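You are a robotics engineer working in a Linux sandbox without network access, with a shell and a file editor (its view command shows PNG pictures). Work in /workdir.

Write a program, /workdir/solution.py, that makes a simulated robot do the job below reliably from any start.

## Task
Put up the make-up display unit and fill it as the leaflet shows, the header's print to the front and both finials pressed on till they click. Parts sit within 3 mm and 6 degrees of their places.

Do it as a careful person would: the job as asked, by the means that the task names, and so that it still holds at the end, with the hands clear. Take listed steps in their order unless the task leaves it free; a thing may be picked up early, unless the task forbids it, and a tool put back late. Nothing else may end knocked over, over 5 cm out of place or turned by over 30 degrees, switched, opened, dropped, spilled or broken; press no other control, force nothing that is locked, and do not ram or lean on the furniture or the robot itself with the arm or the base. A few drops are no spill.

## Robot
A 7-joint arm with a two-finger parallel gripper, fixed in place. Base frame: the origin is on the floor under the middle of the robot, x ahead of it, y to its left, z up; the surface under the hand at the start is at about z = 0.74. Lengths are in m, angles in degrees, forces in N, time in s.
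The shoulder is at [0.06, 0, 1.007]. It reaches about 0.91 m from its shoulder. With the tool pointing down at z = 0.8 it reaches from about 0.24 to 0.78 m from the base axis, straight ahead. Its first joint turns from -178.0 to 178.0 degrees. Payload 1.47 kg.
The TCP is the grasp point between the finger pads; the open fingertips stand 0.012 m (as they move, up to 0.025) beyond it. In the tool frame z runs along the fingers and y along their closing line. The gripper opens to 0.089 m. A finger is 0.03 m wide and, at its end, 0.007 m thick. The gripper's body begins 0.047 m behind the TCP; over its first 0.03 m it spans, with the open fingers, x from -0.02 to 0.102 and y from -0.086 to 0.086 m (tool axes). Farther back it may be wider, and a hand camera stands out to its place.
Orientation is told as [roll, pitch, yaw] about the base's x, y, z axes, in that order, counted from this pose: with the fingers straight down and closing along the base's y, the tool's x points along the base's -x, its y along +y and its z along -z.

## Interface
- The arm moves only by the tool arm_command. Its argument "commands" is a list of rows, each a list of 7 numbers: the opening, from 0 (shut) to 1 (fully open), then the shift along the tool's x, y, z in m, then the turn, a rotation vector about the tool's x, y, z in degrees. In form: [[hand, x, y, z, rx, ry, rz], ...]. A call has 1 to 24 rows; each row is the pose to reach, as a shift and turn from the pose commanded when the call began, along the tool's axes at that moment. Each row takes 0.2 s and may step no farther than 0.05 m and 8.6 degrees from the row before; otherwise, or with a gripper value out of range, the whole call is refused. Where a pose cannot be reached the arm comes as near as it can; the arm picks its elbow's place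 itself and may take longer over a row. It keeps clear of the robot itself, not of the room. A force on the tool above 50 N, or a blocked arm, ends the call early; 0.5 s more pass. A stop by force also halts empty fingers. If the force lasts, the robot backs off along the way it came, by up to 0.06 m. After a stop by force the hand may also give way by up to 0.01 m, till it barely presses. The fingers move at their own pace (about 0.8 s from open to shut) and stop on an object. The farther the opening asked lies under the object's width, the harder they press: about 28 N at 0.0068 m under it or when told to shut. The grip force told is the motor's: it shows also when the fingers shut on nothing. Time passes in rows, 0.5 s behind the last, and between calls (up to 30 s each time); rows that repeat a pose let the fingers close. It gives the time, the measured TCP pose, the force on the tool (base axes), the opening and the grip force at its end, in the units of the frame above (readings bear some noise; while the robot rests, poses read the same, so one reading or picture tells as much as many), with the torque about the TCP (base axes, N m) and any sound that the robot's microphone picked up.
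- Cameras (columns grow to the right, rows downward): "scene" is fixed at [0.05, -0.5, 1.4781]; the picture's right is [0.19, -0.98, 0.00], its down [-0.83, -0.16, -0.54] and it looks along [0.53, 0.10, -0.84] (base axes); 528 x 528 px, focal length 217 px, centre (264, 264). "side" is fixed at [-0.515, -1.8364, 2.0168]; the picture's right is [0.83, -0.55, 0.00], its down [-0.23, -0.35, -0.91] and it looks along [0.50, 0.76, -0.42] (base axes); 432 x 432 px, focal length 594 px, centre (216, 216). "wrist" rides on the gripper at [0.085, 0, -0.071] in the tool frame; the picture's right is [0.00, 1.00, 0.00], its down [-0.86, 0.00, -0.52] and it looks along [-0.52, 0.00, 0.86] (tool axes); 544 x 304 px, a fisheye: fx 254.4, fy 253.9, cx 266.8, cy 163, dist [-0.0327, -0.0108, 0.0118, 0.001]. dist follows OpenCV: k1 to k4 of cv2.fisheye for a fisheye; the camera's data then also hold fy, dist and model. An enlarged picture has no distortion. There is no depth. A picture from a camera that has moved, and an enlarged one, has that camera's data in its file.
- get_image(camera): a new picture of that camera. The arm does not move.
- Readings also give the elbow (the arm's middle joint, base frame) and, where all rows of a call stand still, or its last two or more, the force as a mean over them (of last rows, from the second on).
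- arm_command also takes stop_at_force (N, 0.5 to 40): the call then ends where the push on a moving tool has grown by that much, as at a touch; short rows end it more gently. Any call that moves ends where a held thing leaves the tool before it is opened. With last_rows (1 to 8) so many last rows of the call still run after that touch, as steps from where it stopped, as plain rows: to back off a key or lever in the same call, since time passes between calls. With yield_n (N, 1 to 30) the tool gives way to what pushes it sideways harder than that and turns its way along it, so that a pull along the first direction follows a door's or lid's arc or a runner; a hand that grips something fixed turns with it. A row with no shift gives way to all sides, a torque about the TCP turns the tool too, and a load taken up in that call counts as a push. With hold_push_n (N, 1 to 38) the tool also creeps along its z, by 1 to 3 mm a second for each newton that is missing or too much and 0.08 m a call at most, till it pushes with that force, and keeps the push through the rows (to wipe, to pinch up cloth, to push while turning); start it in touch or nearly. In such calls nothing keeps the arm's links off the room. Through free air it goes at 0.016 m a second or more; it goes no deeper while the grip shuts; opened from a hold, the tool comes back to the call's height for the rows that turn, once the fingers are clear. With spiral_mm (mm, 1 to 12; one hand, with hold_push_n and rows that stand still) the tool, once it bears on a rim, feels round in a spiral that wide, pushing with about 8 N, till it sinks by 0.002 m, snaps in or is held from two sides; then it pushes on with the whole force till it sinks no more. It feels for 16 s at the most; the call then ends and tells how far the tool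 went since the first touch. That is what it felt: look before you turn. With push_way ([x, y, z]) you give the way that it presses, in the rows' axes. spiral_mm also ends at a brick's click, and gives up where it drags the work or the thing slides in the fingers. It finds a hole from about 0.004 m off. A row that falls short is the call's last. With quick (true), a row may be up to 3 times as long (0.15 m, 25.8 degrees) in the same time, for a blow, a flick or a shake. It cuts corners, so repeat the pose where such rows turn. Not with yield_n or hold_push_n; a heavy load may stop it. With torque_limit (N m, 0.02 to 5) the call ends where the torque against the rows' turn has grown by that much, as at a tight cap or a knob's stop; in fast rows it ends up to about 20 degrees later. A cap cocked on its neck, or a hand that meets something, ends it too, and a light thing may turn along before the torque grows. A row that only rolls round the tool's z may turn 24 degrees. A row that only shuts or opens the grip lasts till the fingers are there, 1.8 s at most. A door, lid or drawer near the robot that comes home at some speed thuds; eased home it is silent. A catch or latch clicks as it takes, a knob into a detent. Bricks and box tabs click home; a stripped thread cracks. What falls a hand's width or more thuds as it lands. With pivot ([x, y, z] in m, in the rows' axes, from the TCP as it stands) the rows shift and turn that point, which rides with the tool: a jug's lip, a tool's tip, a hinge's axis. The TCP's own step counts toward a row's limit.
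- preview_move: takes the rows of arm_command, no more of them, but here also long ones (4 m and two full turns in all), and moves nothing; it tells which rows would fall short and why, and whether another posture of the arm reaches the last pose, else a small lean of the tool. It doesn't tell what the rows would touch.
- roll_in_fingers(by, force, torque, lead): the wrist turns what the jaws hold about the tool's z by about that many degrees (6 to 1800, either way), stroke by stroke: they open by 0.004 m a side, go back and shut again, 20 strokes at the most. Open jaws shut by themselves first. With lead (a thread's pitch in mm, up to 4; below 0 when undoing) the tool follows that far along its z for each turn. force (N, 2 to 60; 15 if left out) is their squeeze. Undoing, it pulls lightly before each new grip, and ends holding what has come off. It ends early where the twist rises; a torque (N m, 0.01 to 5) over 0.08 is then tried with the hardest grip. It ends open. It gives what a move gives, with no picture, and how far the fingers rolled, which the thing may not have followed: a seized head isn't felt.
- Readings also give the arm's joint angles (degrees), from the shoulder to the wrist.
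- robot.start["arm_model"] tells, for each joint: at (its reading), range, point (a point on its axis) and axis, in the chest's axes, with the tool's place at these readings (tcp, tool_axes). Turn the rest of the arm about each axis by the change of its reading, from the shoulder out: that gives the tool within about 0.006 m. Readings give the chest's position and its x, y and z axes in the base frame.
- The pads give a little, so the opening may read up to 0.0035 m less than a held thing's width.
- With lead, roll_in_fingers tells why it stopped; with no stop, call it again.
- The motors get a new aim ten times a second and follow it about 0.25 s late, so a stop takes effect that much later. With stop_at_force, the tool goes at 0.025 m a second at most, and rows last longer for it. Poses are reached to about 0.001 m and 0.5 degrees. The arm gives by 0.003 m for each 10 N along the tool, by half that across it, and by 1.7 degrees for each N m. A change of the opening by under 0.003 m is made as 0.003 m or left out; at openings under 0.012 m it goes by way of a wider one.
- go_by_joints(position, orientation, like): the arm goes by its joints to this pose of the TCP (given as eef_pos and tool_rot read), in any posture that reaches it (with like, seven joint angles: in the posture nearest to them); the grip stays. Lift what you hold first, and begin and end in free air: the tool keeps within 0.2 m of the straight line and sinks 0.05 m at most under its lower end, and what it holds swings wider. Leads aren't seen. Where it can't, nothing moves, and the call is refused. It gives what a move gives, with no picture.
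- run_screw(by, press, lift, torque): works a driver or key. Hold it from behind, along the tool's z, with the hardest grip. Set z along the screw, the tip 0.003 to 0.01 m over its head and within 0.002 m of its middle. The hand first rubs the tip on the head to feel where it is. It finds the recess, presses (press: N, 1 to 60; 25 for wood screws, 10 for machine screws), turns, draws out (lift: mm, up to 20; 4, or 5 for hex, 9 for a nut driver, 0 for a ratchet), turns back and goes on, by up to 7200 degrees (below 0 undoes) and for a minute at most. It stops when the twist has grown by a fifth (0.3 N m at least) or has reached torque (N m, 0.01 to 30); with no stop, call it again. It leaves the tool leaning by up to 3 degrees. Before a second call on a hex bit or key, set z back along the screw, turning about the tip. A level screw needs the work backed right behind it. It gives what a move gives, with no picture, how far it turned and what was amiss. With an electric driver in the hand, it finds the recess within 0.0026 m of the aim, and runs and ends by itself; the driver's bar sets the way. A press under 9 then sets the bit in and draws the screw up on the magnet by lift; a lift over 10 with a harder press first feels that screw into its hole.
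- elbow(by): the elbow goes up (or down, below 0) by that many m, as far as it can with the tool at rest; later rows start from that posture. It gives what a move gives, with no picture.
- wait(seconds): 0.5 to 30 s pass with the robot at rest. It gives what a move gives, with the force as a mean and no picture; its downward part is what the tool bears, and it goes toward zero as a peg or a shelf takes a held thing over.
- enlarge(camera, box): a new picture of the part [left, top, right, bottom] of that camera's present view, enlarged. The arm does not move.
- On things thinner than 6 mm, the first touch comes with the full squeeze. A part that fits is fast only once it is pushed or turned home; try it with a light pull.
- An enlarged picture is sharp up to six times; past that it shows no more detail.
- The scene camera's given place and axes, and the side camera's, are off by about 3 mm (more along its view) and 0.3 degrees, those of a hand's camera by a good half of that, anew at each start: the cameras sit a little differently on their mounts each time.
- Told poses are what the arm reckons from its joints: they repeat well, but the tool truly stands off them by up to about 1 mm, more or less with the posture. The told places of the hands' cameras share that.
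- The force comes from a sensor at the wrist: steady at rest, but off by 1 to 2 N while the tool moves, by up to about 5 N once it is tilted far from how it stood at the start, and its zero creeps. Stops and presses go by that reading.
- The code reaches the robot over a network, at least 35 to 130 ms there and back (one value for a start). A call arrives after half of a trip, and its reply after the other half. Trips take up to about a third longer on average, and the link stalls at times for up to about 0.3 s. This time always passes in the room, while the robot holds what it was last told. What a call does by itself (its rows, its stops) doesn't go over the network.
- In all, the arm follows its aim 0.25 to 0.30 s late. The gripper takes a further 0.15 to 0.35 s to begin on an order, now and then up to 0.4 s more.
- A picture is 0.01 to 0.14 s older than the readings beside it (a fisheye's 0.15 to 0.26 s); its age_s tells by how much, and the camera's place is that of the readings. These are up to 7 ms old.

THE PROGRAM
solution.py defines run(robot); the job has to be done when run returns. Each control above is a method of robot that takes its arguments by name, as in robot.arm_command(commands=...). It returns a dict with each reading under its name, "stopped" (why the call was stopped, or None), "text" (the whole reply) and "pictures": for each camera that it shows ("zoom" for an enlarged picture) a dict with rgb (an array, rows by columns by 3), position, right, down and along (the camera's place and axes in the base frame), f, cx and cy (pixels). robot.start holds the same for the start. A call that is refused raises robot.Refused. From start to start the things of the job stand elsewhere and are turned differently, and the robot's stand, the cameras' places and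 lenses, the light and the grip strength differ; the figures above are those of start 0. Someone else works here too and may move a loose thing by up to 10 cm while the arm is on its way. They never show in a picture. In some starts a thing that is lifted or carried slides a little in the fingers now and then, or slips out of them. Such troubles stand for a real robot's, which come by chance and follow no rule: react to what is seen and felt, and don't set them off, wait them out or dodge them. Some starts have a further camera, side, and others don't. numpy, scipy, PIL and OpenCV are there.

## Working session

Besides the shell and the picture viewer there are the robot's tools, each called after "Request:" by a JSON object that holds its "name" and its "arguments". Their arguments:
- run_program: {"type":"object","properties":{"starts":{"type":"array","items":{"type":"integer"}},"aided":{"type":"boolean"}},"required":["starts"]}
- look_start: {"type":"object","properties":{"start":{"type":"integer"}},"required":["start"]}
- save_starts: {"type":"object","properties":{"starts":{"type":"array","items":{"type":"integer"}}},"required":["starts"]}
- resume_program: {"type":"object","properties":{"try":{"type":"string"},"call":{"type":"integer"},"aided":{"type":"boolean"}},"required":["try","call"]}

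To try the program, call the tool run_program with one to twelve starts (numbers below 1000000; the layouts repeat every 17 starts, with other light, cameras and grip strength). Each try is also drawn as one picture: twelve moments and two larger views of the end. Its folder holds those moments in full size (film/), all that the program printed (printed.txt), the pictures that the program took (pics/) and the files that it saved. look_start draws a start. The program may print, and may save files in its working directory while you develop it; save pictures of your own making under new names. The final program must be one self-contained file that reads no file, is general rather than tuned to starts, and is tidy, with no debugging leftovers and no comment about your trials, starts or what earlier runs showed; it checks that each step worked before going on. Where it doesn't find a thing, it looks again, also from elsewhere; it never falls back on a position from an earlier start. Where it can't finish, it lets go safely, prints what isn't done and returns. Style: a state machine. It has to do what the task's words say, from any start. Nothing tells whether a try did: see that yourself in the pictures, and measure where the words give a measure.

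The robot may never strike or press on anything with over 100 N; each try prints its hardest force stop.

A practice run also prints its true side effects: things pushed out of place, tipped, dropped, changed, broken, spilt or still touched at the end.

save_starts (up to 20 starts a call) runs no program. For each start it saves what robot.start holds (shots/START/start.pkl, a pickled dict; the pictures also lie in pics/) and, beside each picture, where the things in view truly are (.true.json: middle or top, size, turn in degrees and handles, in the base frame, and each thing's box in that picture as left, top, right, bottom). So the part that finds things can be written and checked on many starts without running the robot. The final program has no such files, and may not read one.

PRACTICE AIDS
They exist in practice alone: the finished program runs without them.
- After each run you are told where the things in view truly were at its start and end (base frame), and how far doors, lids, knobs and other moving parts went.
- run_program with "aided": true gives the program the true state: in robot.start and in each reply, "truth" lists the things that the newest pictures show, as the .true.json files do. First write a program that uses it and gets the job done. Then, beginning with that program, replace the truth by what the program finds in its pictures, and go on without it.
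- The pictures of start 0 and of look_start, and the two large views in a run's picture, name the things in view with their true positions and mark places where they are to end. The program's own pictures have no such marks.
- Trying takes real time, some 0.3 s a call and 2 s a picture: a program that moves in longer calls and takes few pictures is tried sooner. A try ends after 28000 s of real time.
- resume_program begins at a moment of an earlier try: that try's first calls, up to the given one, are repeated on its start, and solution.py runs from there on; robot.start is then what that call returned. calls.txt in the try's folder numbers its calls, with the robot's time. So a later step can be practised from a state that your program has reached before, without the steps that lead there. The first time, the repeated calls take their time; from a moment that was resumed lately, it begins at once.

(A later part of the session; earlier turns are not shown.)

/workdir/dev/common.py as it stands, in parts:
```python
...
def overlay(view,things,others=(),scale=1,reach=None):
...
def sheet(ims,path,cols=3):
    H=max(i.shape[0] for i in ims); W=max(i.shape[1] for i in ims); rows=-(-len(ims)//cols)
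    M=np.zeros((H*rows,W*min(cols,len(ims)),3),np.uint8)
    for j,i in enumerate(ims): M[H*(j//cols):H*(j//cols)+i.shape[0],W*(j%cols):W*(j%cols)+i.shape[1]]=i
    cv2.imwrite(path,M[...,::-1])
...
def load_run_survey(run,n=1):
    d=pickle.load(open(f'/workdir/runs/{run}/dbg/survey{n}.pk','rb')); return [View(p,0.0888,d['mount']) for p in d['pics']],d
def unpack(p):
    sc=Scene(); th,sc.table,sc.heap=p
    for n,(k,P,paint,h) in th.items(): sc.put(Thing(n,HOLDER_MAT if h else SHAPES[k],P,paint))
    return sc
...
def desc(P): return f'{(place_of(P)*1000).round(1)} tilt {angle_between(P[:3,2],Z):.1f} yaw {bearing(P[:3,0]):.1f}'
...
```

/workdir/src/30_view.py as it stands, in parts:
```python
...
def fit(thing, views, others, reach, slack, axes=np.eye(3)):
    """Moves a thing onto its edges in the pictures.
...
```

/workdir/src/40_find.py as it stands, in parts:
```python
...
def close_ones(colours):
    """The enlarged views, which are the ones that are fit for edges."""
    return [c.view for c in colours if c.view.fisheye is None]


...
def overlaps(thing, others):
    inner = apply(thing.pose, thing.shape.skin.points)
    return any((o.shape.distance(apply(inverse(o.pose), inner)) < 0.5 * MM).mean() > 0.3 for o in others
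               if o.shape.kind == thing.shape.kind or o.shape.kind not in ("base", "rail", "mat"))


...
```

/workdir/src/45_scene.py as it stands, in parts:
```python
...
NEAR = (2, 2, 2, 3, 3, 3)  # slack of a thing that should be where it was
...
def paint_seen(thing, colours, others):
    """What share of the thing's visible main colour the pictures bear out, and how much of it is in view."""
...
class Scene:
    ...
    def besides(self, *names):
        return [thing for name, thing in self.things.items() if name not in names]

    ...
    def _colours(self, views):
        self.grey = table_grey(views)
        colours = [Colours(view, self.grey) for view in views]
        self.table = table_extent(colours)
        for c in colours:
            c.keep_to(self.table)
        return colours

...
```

View /workdir/runs/020_start3/film.png

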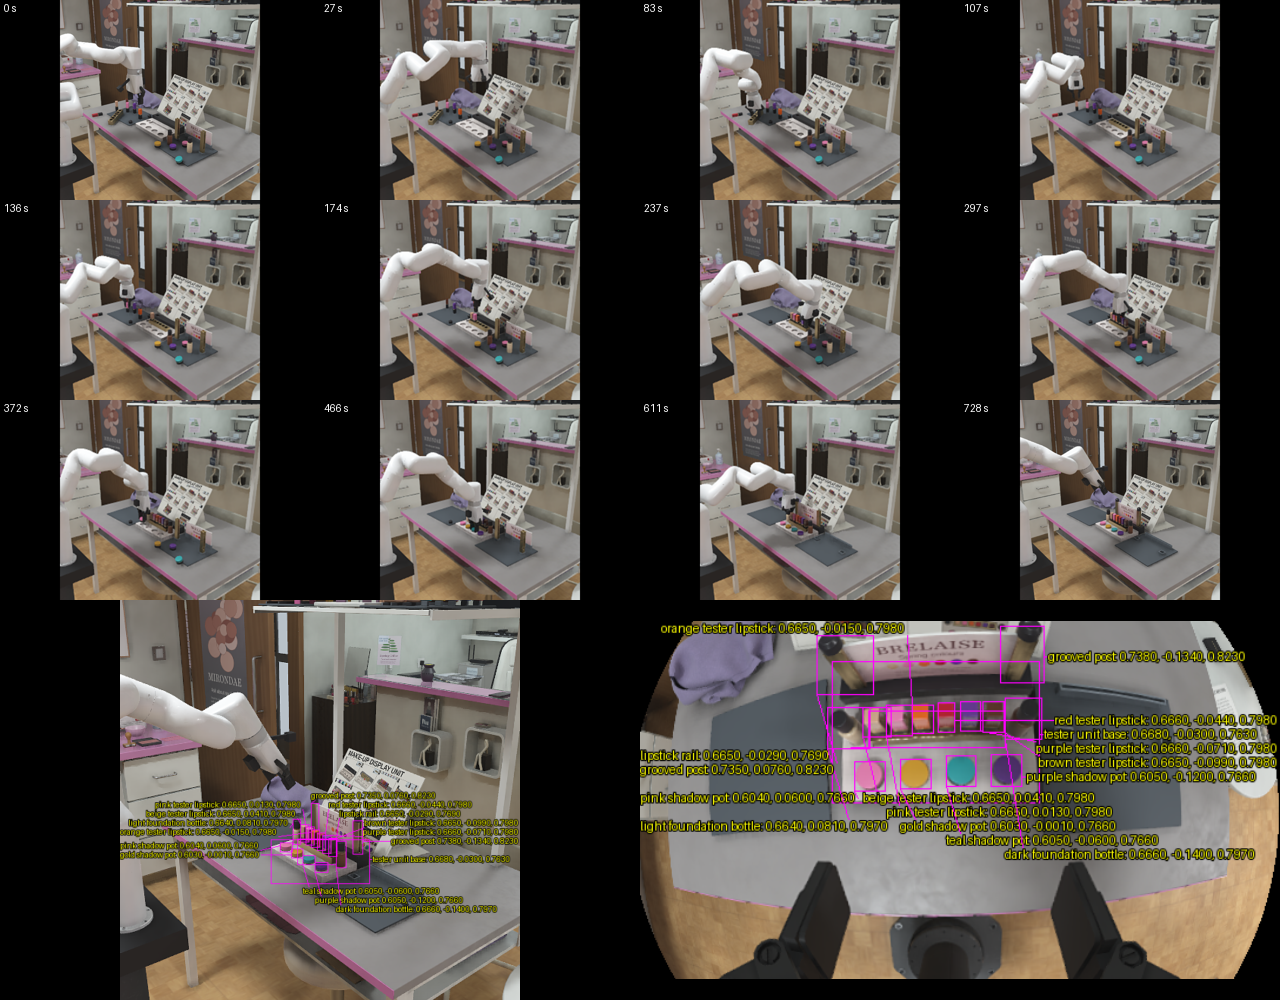

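```bash
cd /workdir && cat tr.sh lg.sh && ls runs/020_start4 runs/020_start4/film && grep -n "TROUBLE\|^== survey\|plan " runs/020_start4/log.txt | cut -c1-200
```

```text
#!/bin/sh
# usage: tr.sh run pattern before after [nth]: log lines around a match
f=/workdir/runs/$1/log.txt; n=$(grep -n -e "$2" $f | sed -n "${5:-1}p" | cut -d: -f1)
sed -n "$((n-$3)),$((n+$4))p" $f | grep -v -e get_image -e enlarge | sed "s/'last': \[[^]]*\]//; s/arm_command //; s/joints allow a turn about the tool's z of: \[[^]]*\]//; s/stop=None//; s/mean force: \[[^]]*\]//; s/; the commanded pose.*//; s/'push_way': \[[^]]*\],//; s/ *| *$//" | cut -c1-${W:-200}
#!/bin/sh
# usage: lg.sh run from to  (call numbers)
awk -v a=$2 -v b=$3 '/^#/{n=substr($1,2)+0} n>=a&&n<=b' /workdir/runs/$1/log.txt | grep -v -e get_image -e enlarge | sed "s/'last': //; s/arm_command //; s/joints allow a turn about the tool's z of: \[[^]]*\]//; s/stop=None//; s/mean force/mF/" | cut -c1-${4:-260}
runs/020_start4:
calls.txt
dbg
film
film.png
log.txt
pics
printed.txt
solution.py

runs/020_start4/film:
00_0s.png
01_27s.png
02_82s.png
03_123s.png
04_156s.png
05_200s.png
06_256s.png
07_346s.png
08_428s.png
09_594s.png
10_741s.png
11_937s.png
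3:== survey after #1 
70:   plan rail -> rail mark 12.3 lean 0 w 0.035 grip [ 0.  0. 38.] q7 82/-17 cpu 0.4
103:   plan beige lipstick -> beige lipstick mark 9.8 lean 15 w 0.019 grip [-0.  6. 62.] q7 -16/-14 cpu 0.8
139:   plan pink lipstick -> pink lipstick mark 9.7 lean 15 w 0.019 grip [-0. 14. 62.] q7 33/-13 cpu 0.4
172:   plan orange lipstick -> orange lipstick mark 9.8 lean 15 w 0.019 grip [-0. 14. 62.] q7 -22/-12 cpu 0.4
210:   plan red lipstick -> red lipstick mark 9.2 lean 15 w 0.019 grip [-0. 10. 62.] q7 -12/-12 cpu 0.4
243:   plan brown lipstick -> None mark 5.0 lean 75 w 0.0185 grip [  0. -21.  33.] q7 -42/145 cpu 2.0
275:   plan brown lipstick -> brown lipstick mark 13.0 lean 0 w 0.019 grip [ 0.  0. 67.] q7 22/-15 cpu 0.6
309:   plan purple lipstick -> None mark 1.8 lean 120 w 0.0185 grip [-0. 25. 13.] q7 -67/48 cpu 39.3
341:   plan purple lipstick -> None mark 5.8 lean 60 w 0.0185 grip [  0. -22.  28.] q7 -50/141 cpu 1.9
374:   plan purple lipstick -> purple lipstick mark 7.8 lean 0 w 0.019 grip [ 0.  0. 67.] q7 16/-16 cpu 0.5
408:   plan light bottle -> light bottle mark 8.0 lean 15 w 0.022600000000000002 grip [-0.  6. 91.] q7 -15/-16 cpu 1.5
448:   plan dark bottle -> dark bottle mark 11.2 lean 0 w 0.022600000000000002 grip [ 0.  0. 97.] q7 -12/2 cpu 0.7
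482:   plan pink pot -> pink pot mark 9.0 lean 15 w 0.037 grip [-0.  6. 40.] q7 -61/18 cpu 1.0
514:   plan gold pot -> gold pot mark 9.8 lean 0 w 0.037 grip [ 0.  0. 37.] q7 19/47 cpu 0.5
550:   plan purple pot -> purple pot mark 11.9 lean 0 w 0.037 grip [ 0.  0. 39.] q7 -2/54 cpu 1.2
583:   plan teal pot -> teal pot mark 8.7 lean 0 w 0.037 grip [ 0.  0. 37.] q7 -21/36 cpu 0.7
617:   plan left post -> left post mark 9.2 lean 15 w 0.018000000000000002 grip [ -6.   0. 133.] q7 48/-6 cpu 0.9
650:   plan right post -> right post mark 12.9 lean 0 w 0.018000000000000002 grip [  0.   0. 130.] q7 44/-5 cpu 0.4
684:   plan header -> header mark 12.8 lean 0 w 0.004 grip [ 0.  0. 93.] q7 55/-7 cpu 0.6
722:   plan left finial -> left finial mark 8.3 lean 15 w 0.0245 grip [-0.  6. 31.] q7 -0/4 cpu 1.0
758:   plan left finial -> left finial mark 4.7 lean 12 w 0.0 grip [-5.  0. 47.] q7 136/136 cpu 0.4
777:   plan right finial -> right finial mark 8.3 lean 15 w 0.0245 grip [-0.  6. 31.] q7 -1/-4 cpu 0.7
813:   plan right finial -> right finial mark 6.8 lean 0 w 0.0 grip [ 0.  0. 45.] q7 -5/-5 cpu 0.1
834:== survey after #492 
910:   plan left post -> None mark 2.7 lean 105 w 0.022 grip [-0. 21. 95.] q7 -6/67 cpu 24.1
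916:!! TROUBLE the left post isn't where it was
918:== survey after #546 
```

```bash
cd /workdir && sed -n 680,990p runs/020_start4/log.txt | grep -v "get_image\|enlarge" | sed "s/'last': \[[^]]*\]//; s/arm_command //; s/joints allow a turn about the tool's z of: \[[^]]*\]//; s/stop=None//; s/mean force: \[[^]]*\]//; s/; the commanded pose.*//" | cut -c1-180 | grep -v "^#.*go_by" | head -230; ls runs/020_start4/dbg | tail -40
```

```text
#396 {'n': 7, } -> t597.5 p[0.5298, -0.0027, 0.9281] r[0.0, -0.4, -175.0] F[-0.4, 0.2, -0.4] w0.0267 q[-6, 3, 6, 120, 0, 57, -5]  |  
   locate right post [533.6  -2.4 752.8] tilt 0.0 yaw -174.7 moved [ 0.2 -0.3  0.5] share 0.85/0.84/114
== choose after #397 right post
   plan header -> header mark 12.8 lean 0 w 0.004 grip [ 0.  0. 93.] q7 55/-7 cpu 0.6
== approach after #397 header
#398 {'n': 1, } -> t599.1 p[0.5298, -0.0025, 0.9394] r[0.0, -0.4, -175.0] F[-0.8, 0.1, -0.3] w0.0267 q[-6, 2, 6, 119, 0, 59, -5]  | 
#399 {'n': 15, } -> t602.7 p[0.5793, -0.3593, 0.8923] r[0.1, -0.3, 90.0] F[-0.8, 0.4, -0.5] w0.0149 q[-24, 37, -15, 79, 10, 66, 50]  |  
   locate header [ 579.4 -359.8  748.1] tilt 0.0 yaw -89.8 moved [-0.4 -0.3  0.1] share 0.88/0.88/100
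== grasp after #401 header
#402 {'n': 1, } -> t603.7 p[0.5791, -0.3598, 0.8854] r[-0.1, 0.2, 89.9] F[-1.1, 0.1, -0.5] w0.0149 q[-24, 37, -15, 80, 10, 64, 50]  | 
#403 {'stop_at_force': 6.0, 'n': 10, } -> t606.3 p[0.5802, -0.3601, 0.8404] r[-0.2, 0.0, 90.5] F[-0.6, 0.4, -0.5] w0.0149 q[-24, 40, -15, 83, 11, 58, 48]  | 
#404 {'n': 1, } -> t607.7 p[0.5798, -0.3602, 0.8404] r[-0.1, 0.0, 90.3] F[-1.2, 0.4, -0.3] w0.004 q[-24, 40, -15, 83, 11, 59, 49]  |  
== carry after #404 header
#405 {'n': 4, } -> t609.1 p[0.5793, -0.3601, 0.8655] r[-0.1, 0.0, 90.4] F[-0.4, 0.3, -0.9] w0.004 q[-24, 38, -15, 82, 10, 62, 49]  | 
#406 {'n': 1, } -> t610.2 p[0.5797, -0.3601, 0.8825] r[-0.1, 0.0, 90.4] F[-1.0, 0.4, -0.7] w0.004 q[-24, 37, -15, 80, 10, 64, 49]  | 
#407 {'n': 16, } -> t614.0 p[0.4302, -0.0106, 1.0064] r[0.1, -0.2, -175.3] F[-0.8, 0.5, -0.8] w0.004 q[-3, -20, 1, 131, 0, 70, -7]  |  
== align after #408 header
   held foot shift [ 0.06 -0.05 -0.28] turn [-0.16  0.07 -0.11] share 0.88/0.88/46 ok=True
#410 {'n': 1, } -> t615.0 p[0.4302, -0.0108, 1.0063] r[-0.3, 0.1, -175.3] F[-0.6, -0.1, -0.8] w0.004 q[-3, -21, 1, 131, 1, 70, -7]  | 
#411 {'stop_at_force': 6.0, 'n': 7, } -> t617.1 p[0.4299, -0.0115, 0.985] r[0.0, -0.1, -175.3] F[-0.6, 0.4, -0.8] w0.004 q[-3, -20, 1, 134, 0, 66, -7]  |  
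   held foot shift [ 0.05  0.   -0.26] turn [ 0.01  0.05 -0.02] share 0.88/0.88/46 ok=True
== thread after #412 header
#413 {'n': 2, } -> t618.2 p[0.4257, -0.0115, 0.9895] r[-0.1, 3.5, -175.3] F[-0.7, 0.3, -1.0] w0.004 q[-3, -24, 1, 137, 1, 63, -7]  | 
#414 {'stop_at_force': 3.0, 'n': 10, } -> t620.9 p[0.4266, -0.0118, 0.9775] r[-0.4, 3.7, -175.3] F[-0.6, 0.3, -0.9] w0.004 q[-3, -23, 0, 139, 1, 61, -8]  | 
#415 {'n': 2, } -> t621.9 p[0.4216, -0.0125, 0.9781] r[0.0, 3.4, -175.3] F[-0.5, 0.2, -1.0] w0.004 q[-3, -24, 1, 139, 1, 61, -7]  | 
#416 {'stop_at_force': 3.0, 'n': 8, } -> t624.1 p[0.4286, -0.0113, 0.9715] r[-0.3, 0.4, -175.4] F[-0.6, 0.1, -0.9] w0.004 q[-3, -20, 1, 136, 1, 63, -7]  | 
== insert after #416 header
#417 {'stop_at_force': 6.0, 'n': 24, } -> t629.5 p[0.4289, -0.0117, 0.9248] r[-0.2, 0.3, -175.4] F[-0.6, 0.3, -0.9] w0.004 q[-3, -17, 1, 141, 1, 55, -7]  | 
#418 {'stop_at_force': 6.0, 'n': 24, } -> t634.9 p[0.4291, -0.0113, 0.8787] r[-0.2, 0.3, -175.4] F[-0.9, 0.5, -0.2] w0.004 q[-3, -12, 1, 146, 1, 46, -7]  | 
#419 {'stop_at_force': 6.0, 'n': 1, } -> t635.7 p[0.4293, -0.0118, 0.8783] r[-0.3, 0.1, -175.5] F[0.0, 1.0, 2.6] w0.004 q[-3, -12, 1, 145, 1, 46, -7]  | 
== release after #419 header
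#420 {'n': 1, } -> t637.0 p[0.4285, -0.0114, 0.8763] r[-0.3, 0.1, -175.5] F[-0.6, 0.4, -0.4] w0.0149 q[-3, -12, 1, 146, 1, 46, -7]  |  
#421 {'n': 7, } -> t639.0 p[0.4286, -0.0115, 0.9269] r[-0.3, 0.3, -175.5] F[-0.4, 0.2, -0.7] w0.0149 q[-3, -17, 1, 141, 1, 55, -7]  |  
   locate header [429.2 -11.  788. ] tilt 0.0 yaw 4.6 moved [0.2 0.4 1.5] share 0.90/0.81/100
== choose after #422 header
   plan left finial -> left finial mark 8.3 lean 15 w 0.0245 grip [-0.  6. 31.] q7 -0/4 cpu 1.0
== approach after #422 left finial
#423 {'n': 1, } -> t641.0 p[0.428, -0.0118, 0.9335] r[-0.3, 0.3, -175.5] F[-0.3, 0.1, -0.6] w0.0149 q[-3, -18, 1, 141, 1, 57, -7]  | 
#424 {'n': 6, } -> t642.9 p[0.4392, 0.1274, 0.8723] r[-0.3, -14.9, -161.1] F[-0.7, 0.3, -0.3] w0.0329 q[7, 5, 12, 125, -1, 64, 0]  |  
   watch low: header 0.00/1.10 e0.65/43
   locate left finial [433.6 125.7 748.2] tilt 0.0 yaw 93.8 moved [-0.4  0.3  0.2] share 0.74/0.73/43
#427 {'n': 4, } -> t644.5 p[0.4394, 0.1277, 0.8243] r[0.4, -15.0, -161.3] F[-0.5, 0.3, -0.1] w0.0329 q[7, 11, 12, 128, -3, 57, 2]  |  
   locate left finial [433.3 125.6 748.1] tilt 0.0 yaw 93.8 moved [-0.3 -0.1 -0. ] share 0.70/0.65/39
== grasp after #428 left finial
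#429 {'n': 1, } -> t645.4 p[0.4383, 0.1272, 0.8052] r[-0.3, -14.8, -161.1] F[-0.6, 0.4, -0.3] w0.0329 q[7, 13, 12, 129, -3, 54, 2]  | 
#430 {'stop_at_force': 6.0, 'n': 6, } -> t647.2 p[0.4399, 0.128, 0.7793] r[0.0, -15.2, -160.7] F[-0.5, 0.6, -0.2] w0.0329 q[8, 17, 11, 129, -4, 50, 3]  | 
#431 {'n': 1, } -> t648.4 p[0.4399, 0.128, 0.7794] r[0.0, -15.2, -160.7] F[-0.3, 0.7, 0.0] w0.0248 q[8, 17, 11, 129, -4, 50, 3]  |  
== carry after #431 left finial
#432 {'n': 4, } -> t649.8 p[0.4397, 0.1272, 0.8047] r[0.0, -15.2, -160.7] F[-0.7, 0.6, -0.5] w0.0248 q[7, 13, 12, 128, -3, 54, 2]  | 
#433 {'n': 8, } -> t652.1 p[0.3312, -0.02, 0.9415] r[0.0, -15.2, 170.2] F[-0.7, 0.5, -0.6] w0.0248 q[-5, -25, 0, 143, 1, 77, 4]  |  
== align after #434 left finial
   held foot shift [-0.03 -0.28  0.67] turn [ 0.    0.27 -0.  ] share 0.52/0.50/20 ok=True
   locate left post [325.  -19.5 752.8] tilt 0.0 yaw -174.5 moved [-0.1  0.2 -0.1] share 0.88/0.88/60
#436 {'n': 1, } -> t653.7 p[0.3321, -0.0209, 0.9416] r[0.0, -15.2, 170.4] F[-0.6, 0.8, -0.5] w0.0248 q[-5, -24, 0, 143, 1, 77, 4]  | 
#437 {'stop_at_force': 6.0, 'n': 5, } -> t655.3 p[0.3314, -0.0213, 0.9306] r[0.0, -15.2, 170.7] F[-0.5, 0.7, -0.5] w0.0248 q[-5, -24, 0, 144, 1, 75, 4]  |  
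   held foot shift [-0.12 -0.    0.13] turn [-0.02  0.26  0.  ] share 0.61/0.61/20 ok=True
   locate left post [324.4 -19.4 752.9] tilt 0.0 yaw -174.6 moved [-0.6  0.1  0.1] share 0.83/0.84/33
== insert after #438 left finial
#439 {'stop_at_force': 6.0, 'n': 8, } -> t658.3 p[0.3328, -0.0208, 0.9207] r[0.0, -15.3, 170.7] F[-0.7, 0.3, 0.4] w0.0248 q[-5, -23, 0, 145, 1, 73, 4] stop=stopped in row 8: the fo
== release after #439 left finial
#440 {'n': 1, } -> t659.5 p[0.3328, -0.0208, 0.9207] r[0.0, -15.3, 170.2] F[-0.6, 0.4, -0.2] w0.0335 q[-5, -23, 0, 145, 1, 73, 4]  |  
#441 {'n': 5, } -> t661.1 p[0.332, -0.0207, 0.9502] r[0.0, -15.2, 170.2] F[-0.6, 0.7, -0.7] w0.0335 q[-5, -25, 0, 142, 1, 78, 4]  |  
   locate left finial [325.5 -19.4 888.6] tilt 0.0 yaw -99.3 moved [ 0.  -0.1 -0.2] share 0.70/0.67/39
== choose after #442 left finial
   plan left finial -> left finial mark 4.7 lean 12 w 0.0 grip [-5.  0. 47.] q7 136/136 cpu 0.4
== press after #442 left finial
#443 {'n': 1, } -> t662.5 p[0.3325, -0.0213, 0.9563] r[0.0, -15.2, 170.2] F[-0.5, 0.2, -0.7] w0.0335 q[-5, -25, 0, 141, 1, 79, 4]  | 
#444 {'n': 18, } -> t666.7 p[0.3208, -0.0228, 0.9563] r[-0.3, 12.0, 50.6] F[-0.6, 0.3, -0.4] w0.0335 q[-23, -38, 22, 149, 4, 74, 122]  |  
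   locate left post [325.5 -19.6 753. ] tilt 0.0 yaw -175.2 moved [ 1.2 -0.2  0. ] share 0.75/0.72/106
#446 {'n': 1, } -> t668.2 p[0.3208, -0.0228, 0.9562] r[-0.2, 12.0, 50.6] F[-0.3, 0.4, -0.3] w0.0 q[-23, -38, 22, 149, 4, 74, 122]  |  
#447 {'n': 2, } -> t669.2 p[0.322, -0.0238, 0.9411] r[0.2, 12.0, 50.7] F[-0.3, 0.4, -0.2] w0.0 q[-23, -37, 23, 151, 4, 71, 122]  | 
#448 {'n': 2, } -> t670.3 p[0.3219, -0.0241, 0.9377] r[0.2, 12.0, 50.7] F[-0.4, 0.7, -0.1] w0.0 q[-23, -37, 23, 151, 4, 70, 122]  | 
#449 {'n': 2, } -> t671.3 p[0.3223, -0.0239, 0.9359] r[0.2, 12.0, 50.7] F[-0.7, 0.4, 2.4] w0.0 q[-23, -37, 23, 152, 4, 70, 122]  | 
#450 {'n': 2, } -> t672.3 p[0.3234, -0.0238, 0.9356] r[0.0, 11.8, 50.7] F[-1.4, 0.3, 7.9] w0.0 q[-23, -37, 23, 152, 4, 70, 122]  | 
#451 {'n': 2, } -> t673.3 p[0.3223, -0.0234, 0.9356] r[-0.1, 11.6, 50.7] F[-0.8, 0.4, 11.5] w0.0 q[-23, -37, 23, 152, 4, 69, 122]  | 
#452 {'n': 2, } -> t674.3 p[0.3235, -0.024, 0.9352] r[0.2, 12.1, 50.4] F[-1.3, 0.8, 17.5] w0.0 q[-24, -36, 23, 151, 4, 70, 123]  | 
#453 {'n': 2, } -> t675.3 p[0.3231, -0.0232, 0.9351] r[-0.3, 11.8, 51.0] F[-1.0, 0.4, 22.5] w0.0 q[-23, -37, 23, 152, 4, 69, 122]  | 
   SOUND ['heard: snap']
#454 {'n': 2, } -> t676.3 p[0.3226, -0.0232, 0.9343] r[0.1, 11.9, 50.4] F[-1.1, 0.3, 27.2] w0.0 q[-23, -36, 23, 152, 4, 69, 123]  |  heard: snap
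#455 {'n': 3, } -> t677.5 p[0.3212, -0.024, 0.9407] r[0.1, 11.8, 50.3] F[-0.6, 0.4, -0.5] w0.0 q[-23, -37, 23, 151, 4, 71, 122]  | 
#456 {'n': 3, } -> t678.8 p[0.3227, -0.0233, 0.9652] r[0.0, 12.3, 50.9] F[-0.6, 0.2, -0.4] w0.0 q[-24, -38, 22, 148, 3, 75, 122]  | 
== choose after #456 left finial
   plan right finial -> right finial mark 8.3 lean 15 w 0.0245 grip [-0.  6. 31.] q7 -1/-4 cpu 0.7
== approach after #456 right finial
#457 elbow {'by': 0.2} -> t680.6 p[0.3226, -0.0233, 0.9648] r[0.1, 12.3, 50.9] F[-0.5, 0.2, -0.5] w0.0 q[-13, -36, 13, 148, -2, 75, 127]  | out of reach, approached as far as the a
#458 {'n': 22, } -> t685.6 p[0.3858, 0.1329, 0.8717] r[0.1, -14.9, -156.6] F[-0.4, 0.6, -0.6] w0.0329 q[16, -3, 7, 135, 0, 63, -1]  |  
   watch low: header 0.00/1.14 e0.76/41
   locate right finial [378.9 131.3 748. ] tilt 0.0 yaw -66.5 moved [-0.4  0.3 -0. ] share 0.69/0.63/43
#461 {'n': 4, } -> t687.2 p[0.3844, 0.1335, 0.8246] r[0.1, -14.9, -156.7] F[-0.6, 0.5, -0.5] w0.0329 q[16, 2, 7, 138, -1, 54, 0]  |  
   locate right finial [378.6 131.1 748. ] tilt 0.0 yaw -66.5 moved [-0.2 -0.2  0. ] share 0.68/0.63/39
== grasp after #462 right finial
#463 {'n': 1, } -> t688.1 p[0.3836, 0.1335, 0.8051] r[-0.4, -15.1, -156.0] F[-0.6, 0.6, -0.3] w0.0329 q[15, 5, 7, 139, -1, 51, -1]  | 
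#464 {'stop_at_force': 6.0, 'n': 6, } -> t690.0 p[0.3844, 0.1336, 0.7785] r[0.1, -14.9, -156.7] F[-0.4, 0.6, -0.3] w0.0329 q[16, 9, 7, 140, -2, 46, 1]  | 
#465 {'n': 1, } -> t691.4 p[0.3845, 0.1336, 0.7788] r[0.1, -14.9, -156.7] F[-0.6, 0.8, -0.1] w0.0248 q[16, 9, 7, 140, -2, 46, 1]  |  
== carry after #465 right finial
#466 {'n': 4, } -> t692.8 p[0.3847, 0.134, 0.8039] r[0.1, -14.8, -156.7] F[-0.8, 0.6, -0.6] w0.0248 q[15, 5, 7, 139, -1, 51, 0]  | 
#467 {'n': 8, } -> t695.1 p[0.5402, -0.0021, 0.9412] r[0.0, -15.0, -174.5] F[-0.7, 0.7, -0.7] w0.0248 q[4, 15, -4, 100, 0, 80, -5]  |  
== align after #468 right finial
   held foot shift [-0.06 -0.25  0.28] turn [ 0.05  0.18 -0.01] share 0.60/0.61/20 ok=True
   locate right post [533.4  -2.7 752.6] tilt 0.0 yaw -175.0 moved [-0.2 -0.3 -0.2] share 0.90/0.91/54
#470 {'n': 1, } -> t696.8 p[0.54, -0.002, 0.9412] r[0.0, -15.0, -175.0] F[-0.5, 0.7, -0.4] w0.0248 q[4, 15, -4, 100, 0, 80, -5]  | 
#471 {'stop_at_force': 6.0, 'n': 5, } -> t698.4 p[0.5394, -0.0021, 0.9297] r[0.0, -15.0, -174.4] F[-0.7, 0.7, -0.4] w0.0248 q[4, 16, -4, 102, 0, 78, -5]  |  
   held foot shift [-0.08 -0.08  0.16] turn [ 0.03  0.16 -0.01] share 0.61/0.62/20 ok=True
   locate right post [532.9  -2.3 752.6] tilt 0.0 yaw -175.6 moved [-0.5  0.3  0. ] share 0.85/0.85/30
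== insert after #472 right finial
#473 {'stop_at_force': 6.0, 'n': 8, } -> t701.6 p[0.5404, -0.0021, 0.9198] r[0.0, -15.0, -174.9] F[-1.0, 0.5, 0.4] w0.0248 q[4, 16, -4, 102, 0, 76, -5] stop=stopped in row 8: the f
== release after #473 right finial
#474 {'n': 1, } -> t703.0 p[0.5404, -0.002, 0.9198] r[0.0, -15.0, -174.9] F[-0.7, 0.6, -0.3] w0.0335 q[4, 16, -4, 102, 0, 76, -5]  |  
#475 {'n': 5, } -> t704.6 p[0.5394, -0.0016, 0.9502] r[0.0, -15.0, -174.9] F[-0.7, 0.6, -0.3] w0.0335 q[4, 15, -4, 99, 0, 81, -5]  |  
   locate right finial [533.2  -2.2 888.3] tilt 0.0 yaw -84.9 moved [-0.6  0.2 -0.6] share 0.66/0.63/39
== choose after #476 right finial
   plan right finial -> right finial mark 6.8 lean 0 w 0.0 grip [ 0.  0. 45.] q7 -5/-5 cpu 0.1
== press after #476 right finial
#477 {'n': 1, } -> t705.7 p[0.5391, -0.0018, 0.9549] r[0.0, -15.0, -174.9] F[-0.5, 0.7, -0.6] w0.0335 q[4, 14, -4, 99, 0, 82, -5]  | 
#478 {'n': 4, } -> t707.1 p[0.5331, -0.0021, 0.9537] r[0.1, 0.0, -175.4] F[-0.7, 0.4, -0.4] w0.0335 q[3, 1, -4, 118, 0, 61, -5]  |  
   locate right post [533.5  -2.  753.1] tilt 0.0 yaw -175.6 moved [0.6 0.2 0.5] share 0.88/0.88/75
#480 {'n': 1, } -> t708.6 p[0.5332, -0.0021, 0.9538] r[0.1, 0.0, -175.4] F[-0.6, 0.5, -0.2] w0.0 q[3, 2, -4, 118, 0, 61, -5]  |  
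#481 {'n': 2, } -> t709.6 p[0.5335, -0.003, 0.9398] r[0.1, -0.1, -175.4] F[-0.3, 0.7, -0.1] w0.0 q[3, 2, -4, 119, 0, 59, -5]  | 
#482 {'n': 2, } -> t710.6 p[0.5336, -0.0027, 0.9364] r[0.1, -0.1, -175.4] F[-0.6, 0.7, -0.3] w0.0 q[3, 3, -4, 119, 0, 58, -5]  | 
#483 {'n': 2, } -> t711.6 p[0.5339, -0.0025, 0.9343] r[0.1, 0.0, -175.4] F[-0.6, 0.4, 0.7] w0.0 q[3, 3, -4, 119, 0, 58, -5]  | 
#484 {'n': 2, } -> t712.6 p[0.534, -0.0032, 0.9341] r[0.1, 0.2, -175.4] F[-0.6, 0.6, 4.2] w0.0 q[3, 3, -4, 120, 0, 58, -5]  | 
#485 {'n': 2, } -> t713.7 p[0.5344, -0.0029, 0.9339] r[0.2, 0.0, -175.4] F[-0.8, 0.5, 8.7] w0.0 q[3, 3, -4, 119, 0, 58, -5]  | 
#486 {'n': 2, } -> t714.7 p[0.5344, -0.0034, 0.9338] r[0.2, 0.2, -175.4] F[-1.0, 0.7, 12.7] w0.0 q[3, 3, -4, 120, 0, 58, -5]  | 
#487 {'n': 2, } -> t715.7 p[0.5348, -0.0032, 0.9336] r[-0.1, 0.1, -175.4] F[-1.3, 0.6, 16.8] w0.0 q[3, 3, -4, 119, 0, 58, -5]  | 
#488 {'n': 2, } -> t716.7 p[0.5343, -0.0026, 0.9335] r[0.1, 0.2, -175.4] F[-0.8, 0.3, 20.9] w0.0 q[3, 3, -4, 120, 0, 58, -5]  | 
#489 {'n': 2, } -> t717.7 p[0.5341, -0.0027, 0.9334] r[0.1, 0.4, -175.4] F[-0.6, 0.5, 23.4] w0.0 q[3, 3, -4, 120, 0, 57, -5]  | 
   SOUND ['heard: snap']
#490 {'n': 2, } -> t718.7 p[0.5345, -0.0028, 0.9324] r[0.3, -0.1, -175.4] F[-1.3, 0.7, 26.9] w0.0 q[3, 3, -4, 119, 0, 58, -5]  |  heard: snap
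#491 {'n': 3, } -> t719.9 p[0.5332, -0.0023, 0.94] r[-0.1, 0.0, -175.4] F[-0.8, 0.5, -0.5] w0.0 q[3, 2, -4, 119, 0, 59, -5]  | 
#492 {'n': 3, } -> t721.1 p[0.534, -0.0028, 0.9627] r[-0.1, 0.1, -175.9] F[-0.8, 0.3, -0.6] w0.0 q[3, 1, -4, 116, 0, 62, -5]  | 
== choose after #492 right finial
== survey after #492 
#493 {'n': 7, } -> t723.3 p[0.5137, -0.0475, 1.0466] r[0.2, 30.9, 178.9] F[-0.9, -0.1, -0.7] w0.0887 q[0, -26, -7, 140, -1, 34, -5]  |  
   mount [-0.89  1.22 -0.87] [0.13 0.17 0.07] cpu 61 missing []
     base [435.  -78.6 739.7] tilt 0.1 yaw 4.9
     leaflet [711.  -79.8 739.4] tilt 34.8 yaw -105.5
     first mat [474.9 231.8 740. ] tilt 0.0 yaw 84.3
     second mat [ 482.8 -359.8  740. ] tilt 0.0 yaw -90.1
     rail [435.6 -83.1 752.4] tilt 0.1 yaw -174.9
     beige lipstick [366.  -89.2 761.2] tilt 0.1 yaw -85.1
     pink lipstick [393.6 -86.6 761.2] tilt 0.0 yaw -85.4
     orange lipstick [422.  -84.4 761.1] tilt 0.0 yaw -86.1
     red lipstick [449.3 -82.5 761. ] tilt 0.0 yaw -85.5
     brown lipstick [505.  -77.4 760.9] tilt 0.1 yaw -85.1
     purple lipstick [478.  -79.8 761.1] tilt 0.0 yaw -84.6
     light bottle [325.9 -91.6 753.1] tilt 0.1 yaw -85.3
     dark bottle [545.8 -72.5 753.2] tilt 0.1 yaw -99.9
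     pink pot [ 351.  -150.2  753. ] tilt 0.0 yaw -145.2
     gold pot [ 411.9 -144.3  752.9] tilt 0.0 yaw -159.7
     purple pot [ 530.9 -135.6  752.9] tilt 0.0 yaw -159.7
     teal pot [ 471.3 -139.4  752.9] tilt 0.0 yaw -145.2
     right post [533.5  -2.  753.1] tilt 0.0 yaw -175.6
     header [429.2 -11.  788. ] tilt 0.0 yaw 4.6
     right finial [533.2  -2.2 888.3] tilt 0.0 yaw -84.9
     left post [ 393.2 -683.6  753.9] tilt 83.5 yaw 91.6
     left finial [ 586.  -330.7  752.5] tilt 92.5 yaw 12.6
== choose after #543 
   plan left post -> None mark 2.7 lean 105 w 0.022 grip [-0. 21. 95.] q7 -6/67 cpu 24.1
== approach after #543 left post
#544 {'n': 13, } -> t802.1 p[0.3023, -0.6369, 0.8908] r[42.2, -17.8, 166.4] F[-0.1, 0.3, -0.3] w0.0313 q[-37, 38, -29, 94, -40, 37, -22]  |  
   locate left post [ 393.2 -683.6  753.9] tilt 83.5 yaw 91.6 moved [0. 0. 0.] share 0.05/0.04/138
!! TROUBLE the left post isn't where it was
== recover after #546 left post
== survey after #546 
#547 elbow {'by': 0.2} -> t803.7 p[0.3025, -0.6373, 0.8908] r[42.3, -17.7, 166.4] F[-0.3, 0.6, -0.4] w0.0313 q[-48, 35, -15, 93, -50, 42, -17]  | out of reach, approached as far as
#548 {'n': 11, } -> t806.5 p[0.4465, -0.4122, 1.0434] r[-1.8, 36.8, 166.1] F[-0.6, 0.3, -0.5] w0.0887 q[-63, -2, 9, 117, 38, 42, -64]  |  
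0431_carry.pkl
0434_align.pkl
0435_left_post.jpg
0438_insert.pkl
0438_left_post.jpg
0439_release.pkl
0442_choose.pkl
0442_left_finial.jpg
0442_press.pkl
0445_left_post.jpg
0456_approach.pkl
0456_choose.pkl
0460_right_finial.jpg
0462_grasp.pkl
0462_right_finial.jpg
0465_carry.pkl
0468_align.pkl
0469_right_post.jpg
0472_insert.pkl
0472_right_post.jpg
0473_release.pkl
0476_choose.pkl
0476_press.pkl
0476_right_finial.jpg
0479_right_post.jpg
0492_choose.pkl
0492_survey.pkl
0543_approach.pkl
0543_choose.pkl
0546_left_post.jpg
0546_recover.pkl
0546_survey.pkl
0622_choose.pkl
0622_finish.pkl
survey1.pk
survey2.pk
survey3.pk
survey4.pk
survey5.pk
survey6.pk
```

```bash
cd /workdir && cat dev/common.py && cat dev/recal.py | head -40
```

```text
import pickle,glob,os,sys,time,json
_g=globals()
for f in sorted(glob.glob('/workdir/src/*.py')): exec(compile(open(f).read(),f,'exec'),_g)
np.set_printoptions(precision=4,suppress=True,linewidth=200)
def overlay(view,things,others=(),scale=1,reach=None):
    im=cv2.resize(view.rgb,None,fx=scale,fy=scale,interpolation=cv2.INTER_CUBIC).copy()
    for t in things:
        idx=visible_outline(view,t,[o for o in list(things)+list(others) if o is not t])
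        if not len(idx): continue
        m=match_edges(view,t,idx,reach or 0.001)
        for p,w,s,o,px in zip(view.project(m.points),m.weight,m.strength,m.offsets,m.pixel):
            good=s>0.3 and abs(o)<max(0.0006,px)
            cv2.circle(im,tuple(int(round(x*16)) for x in (p+0.5)*scale-0.5),int(12*max(1,scale*0.7)),(0,255,0) if good else (255,0,0),-1,cv2.LINE_AA,4)
    return im
def sheet(ims,path,cols=3):
    H=max(i.shape[0] for i in ims); W=max(i.shape[1] for i in ims); rows=-(-len(ims)//cols)
    M=np.zeros((H*rows,W*min(cols,len(ims)),3),np.uint8)
    for j,i in enumerate(ims): M[H*(j//cols):H*(j//cols)+i.shape[0],W*(j%cols):W*(j%cols)+i.shape[1]]=i
    cv2.imwrite(path,M[...,::-1])
def load_survey(s,kinds='z',mount=None):
    f=sorted(glob.glob(f'/workdir/runs/00[78]_start{s}/out.pkl'))[-1]
    o=pickle.load(open(f,'rb'))[0]
    tr={}
    for c in o.values():
        for t in c['truth'] or []: tr[(t['name'],tuple(t['centre']))]=t
    return [View(o[f'{k}{j}'],0.0888,CAMERA_MOUNT if mount is None else mount) for k in kinds for j in range(8)],list(tr.values())
def truth_things(tr):
    out=[]
    for t in tr:
        n=t['name']; kind={'tester unit base':'base','lipstick rail':'rail','grooved post':'post'}.get(n,n.split()[-1]); paint=n.split()[0] if kind in('lipstick','pot','bottle') else None
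        sh=SHAPES[kind]; th=Thing(n,sh,pose(t['centre'])@turn([0,0,t['yaw']])@pose([0,0,-sh.height/2]),paint); th.t=t; out.append(th)
    return out
def load_run_survey(run,n=1):
    d=pickle.load(open(f'/workdir/runs/{run}/dbg/survey{n}.pk','rb')); return [View(p,0.0888,d['mount']) for p in d['pics']],d
def unpack(p):
    sc=Scene(); th,sc.table,sc.heap=p
    for n,(k,P,paint,h) in th.items(): sc.put(Thing(n,HOLDER_MAT if h else SHAPES[k],P,paint))
    return sc
def load_snap(run,pat='*_choose',i=0):
    d=pickle.load(open(sorted(glob.glob(f'/workdir/runs/{run}/dbg/{pat}.pkl'))[i],'rb')); sc=unpack(d['scene']); sc.grey=d['grey']; return sc,d
def load_pics(run,kind='zoom'):
    return sorted(glob.glob(f'/workdir/runs/{run}/pics/*_{kind}.json'),key=lambda f:int(os.path.basename(f).split('_')[0]))
def load_view(f,opening=0.0888,mount=None):
    d=json.load(open(f)); d['rgb']=cv2.imread(f[:-5]+'.png')[...,::-1].copy(); return View(d,opening,CAMERA_MOUNT if mount is None else mount)
def desc(P): return f'{(place_of(P)*1000).round(1)} tilt {angle_between(P[:3,2],Z):.1f} yaw {bearing(P[:3,0]):.1f}'
def mdesc(m): d=inverse(CAMERA_MOUNT)@m; return f'{(place_of(d)*1000).round(2)} {turn_of(d).round(2)}'
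import re
TRUTH={}
for l in open('/workdir/truth_all.txt'): pass
def first_base(run):
    return unpack(pickle.load(open(f'/workdir/runs/{run}/dbg/survey1.pk','rb'))['scene']).things['base']
def layout_truth(s):
    out=[];on=False
    for l in open('/workdir/truth_all.txt'):
        if l.startswith('=='): on=int(l.split()[1])==s%17; continue
        m=on and re.match(r'\s+(.*?) (\[.*?\]) (\[.*?\]) (\S+) (\S+)',l)
        if m: out.append(dict(name=m[1],centre=eval(m[2]),yaw=float(m[4]),tilt=float(m[5])))
    return out
def load_sv(s):
    d=pickle.load(open(f'/workdir/sv/{s}.pk','rb')); sc=Scene()
    if d['base'] is not None: sc.put(Thing('base',SHAPES['base'],d['base']))
    return [View(p,0.0888,d['mount']) for p in d['pics']],sc
def pack(sc): return ({n:(t.kind,t.pose,t.paint,t.shape is HOLDER_MAT) for n,t in sc.things.items()},sc.table,sc.heap)
def sv_scene(s): return unpack(pickle.load(open(f'/workdir/sv/scene{s}.pkl','rb')))
exec(open('/workdir/dev/common.py').read())
os.makedirs('/workdir/sv',exist_ok=True)
for run in sys.argv[1:]:
    fs=load_pics(run); vs=[load_view(f) for f in fs[9:15]]; base,m=calibrate(first_base(run),vs,CAMERA_MOUNT)
    d=pickle.load(open(f'/workdir/runs/{run}/dbg/survey1.pk','rb'))
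    pickle.dump(dict(pics=d['pics'],mount=m,base=base.pose),open(f'/workdir/sv/{run.split("start")[1]}.pk','wb'))
```

```bash
cd /workdir && cat > /tmp/a.py <<'E'
exec(open('/workdir/dev/common.py').read())
views,d=load_run_survey('020_start4',2); sc=unpack(d['scene'])
colours=sc._colours(views)
for n in ('left post','left finial','right post','right finial','header','light bottle'):
    t=sc.things[n]; o=sc.besides(n)
    r=fit(t,close_ones(colours),o,0.004,NEAR)
    print(n,desc(t.pose),'->',desc(r.thing.pose),'%.2f %.2f %.0f'%r[1:],paint_seen(r.thing,colours,o),overlaps(r.thing,o))
ims=[overlay(v,[sc.things[n] for n in ('left post','left finial')],sc.besides('left post','left finial')) for v in close_ones(colours)]
sheet([cv2.resize(i,(400,400)) for i in ims],'/workdir/v/a.png',3)
E
python3 /tmp/a.py
```

```text
left post [325.5 -19.6 753. ] tilt 0.0 yaw -175.2 -> [324.7 -20.4 753. ] tilt 0.6 yaw -172.4 0.39 0.39 22 (np.float64(0.21310890314246886), np.float64(0.3372328347241342)) False
left finial [325.5 -19.4 888.6] tilt 0.0 yaw -99.3 -> [325.5 -19.4 888.6] tilt 0.0 yaw -99.3 0.00 0.00 0 (np.float64(0.0), np.float64(0.0)) False
right post [533.5  -2.  753.1] tilt 0.0 yaw -175.6 -> [534.7  -3.5 752.9] tilt 0.8 yaw -177.4 0.64 0.58 270 (np.float64(0.843177589744514), np.float64(5.737771678358542)) False
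right finial [533.2  -2.2 888.3] tilt 0.0 yaw -84.9 -> [533.8  -2.2 887.3] tilt 2.1 yaw -84.9 0.64 0.62 128 (np.float64(0.7872921366379028), np.float64(9.485083754944652)) False
header [429.2 -11.  788. ] tilt 0.0 yaw 4.6 -> [429.2 -11.3 785.5] tilt 0.2 yaw 4.6 0.77 0.72 273 (np.float64(0.31930852133282334), np.float64(6.82577042793442)) False
light bottle [325.9 -91.6 753.1] tilt 0.1 yaw -85.3 -> [325.4 -94.2 752. ] tilt 2.2 yaw -85.2 0.54 0.45 144 (np.float64(0.6953758576282334), np.float64(1.2537798825965014)) False
```

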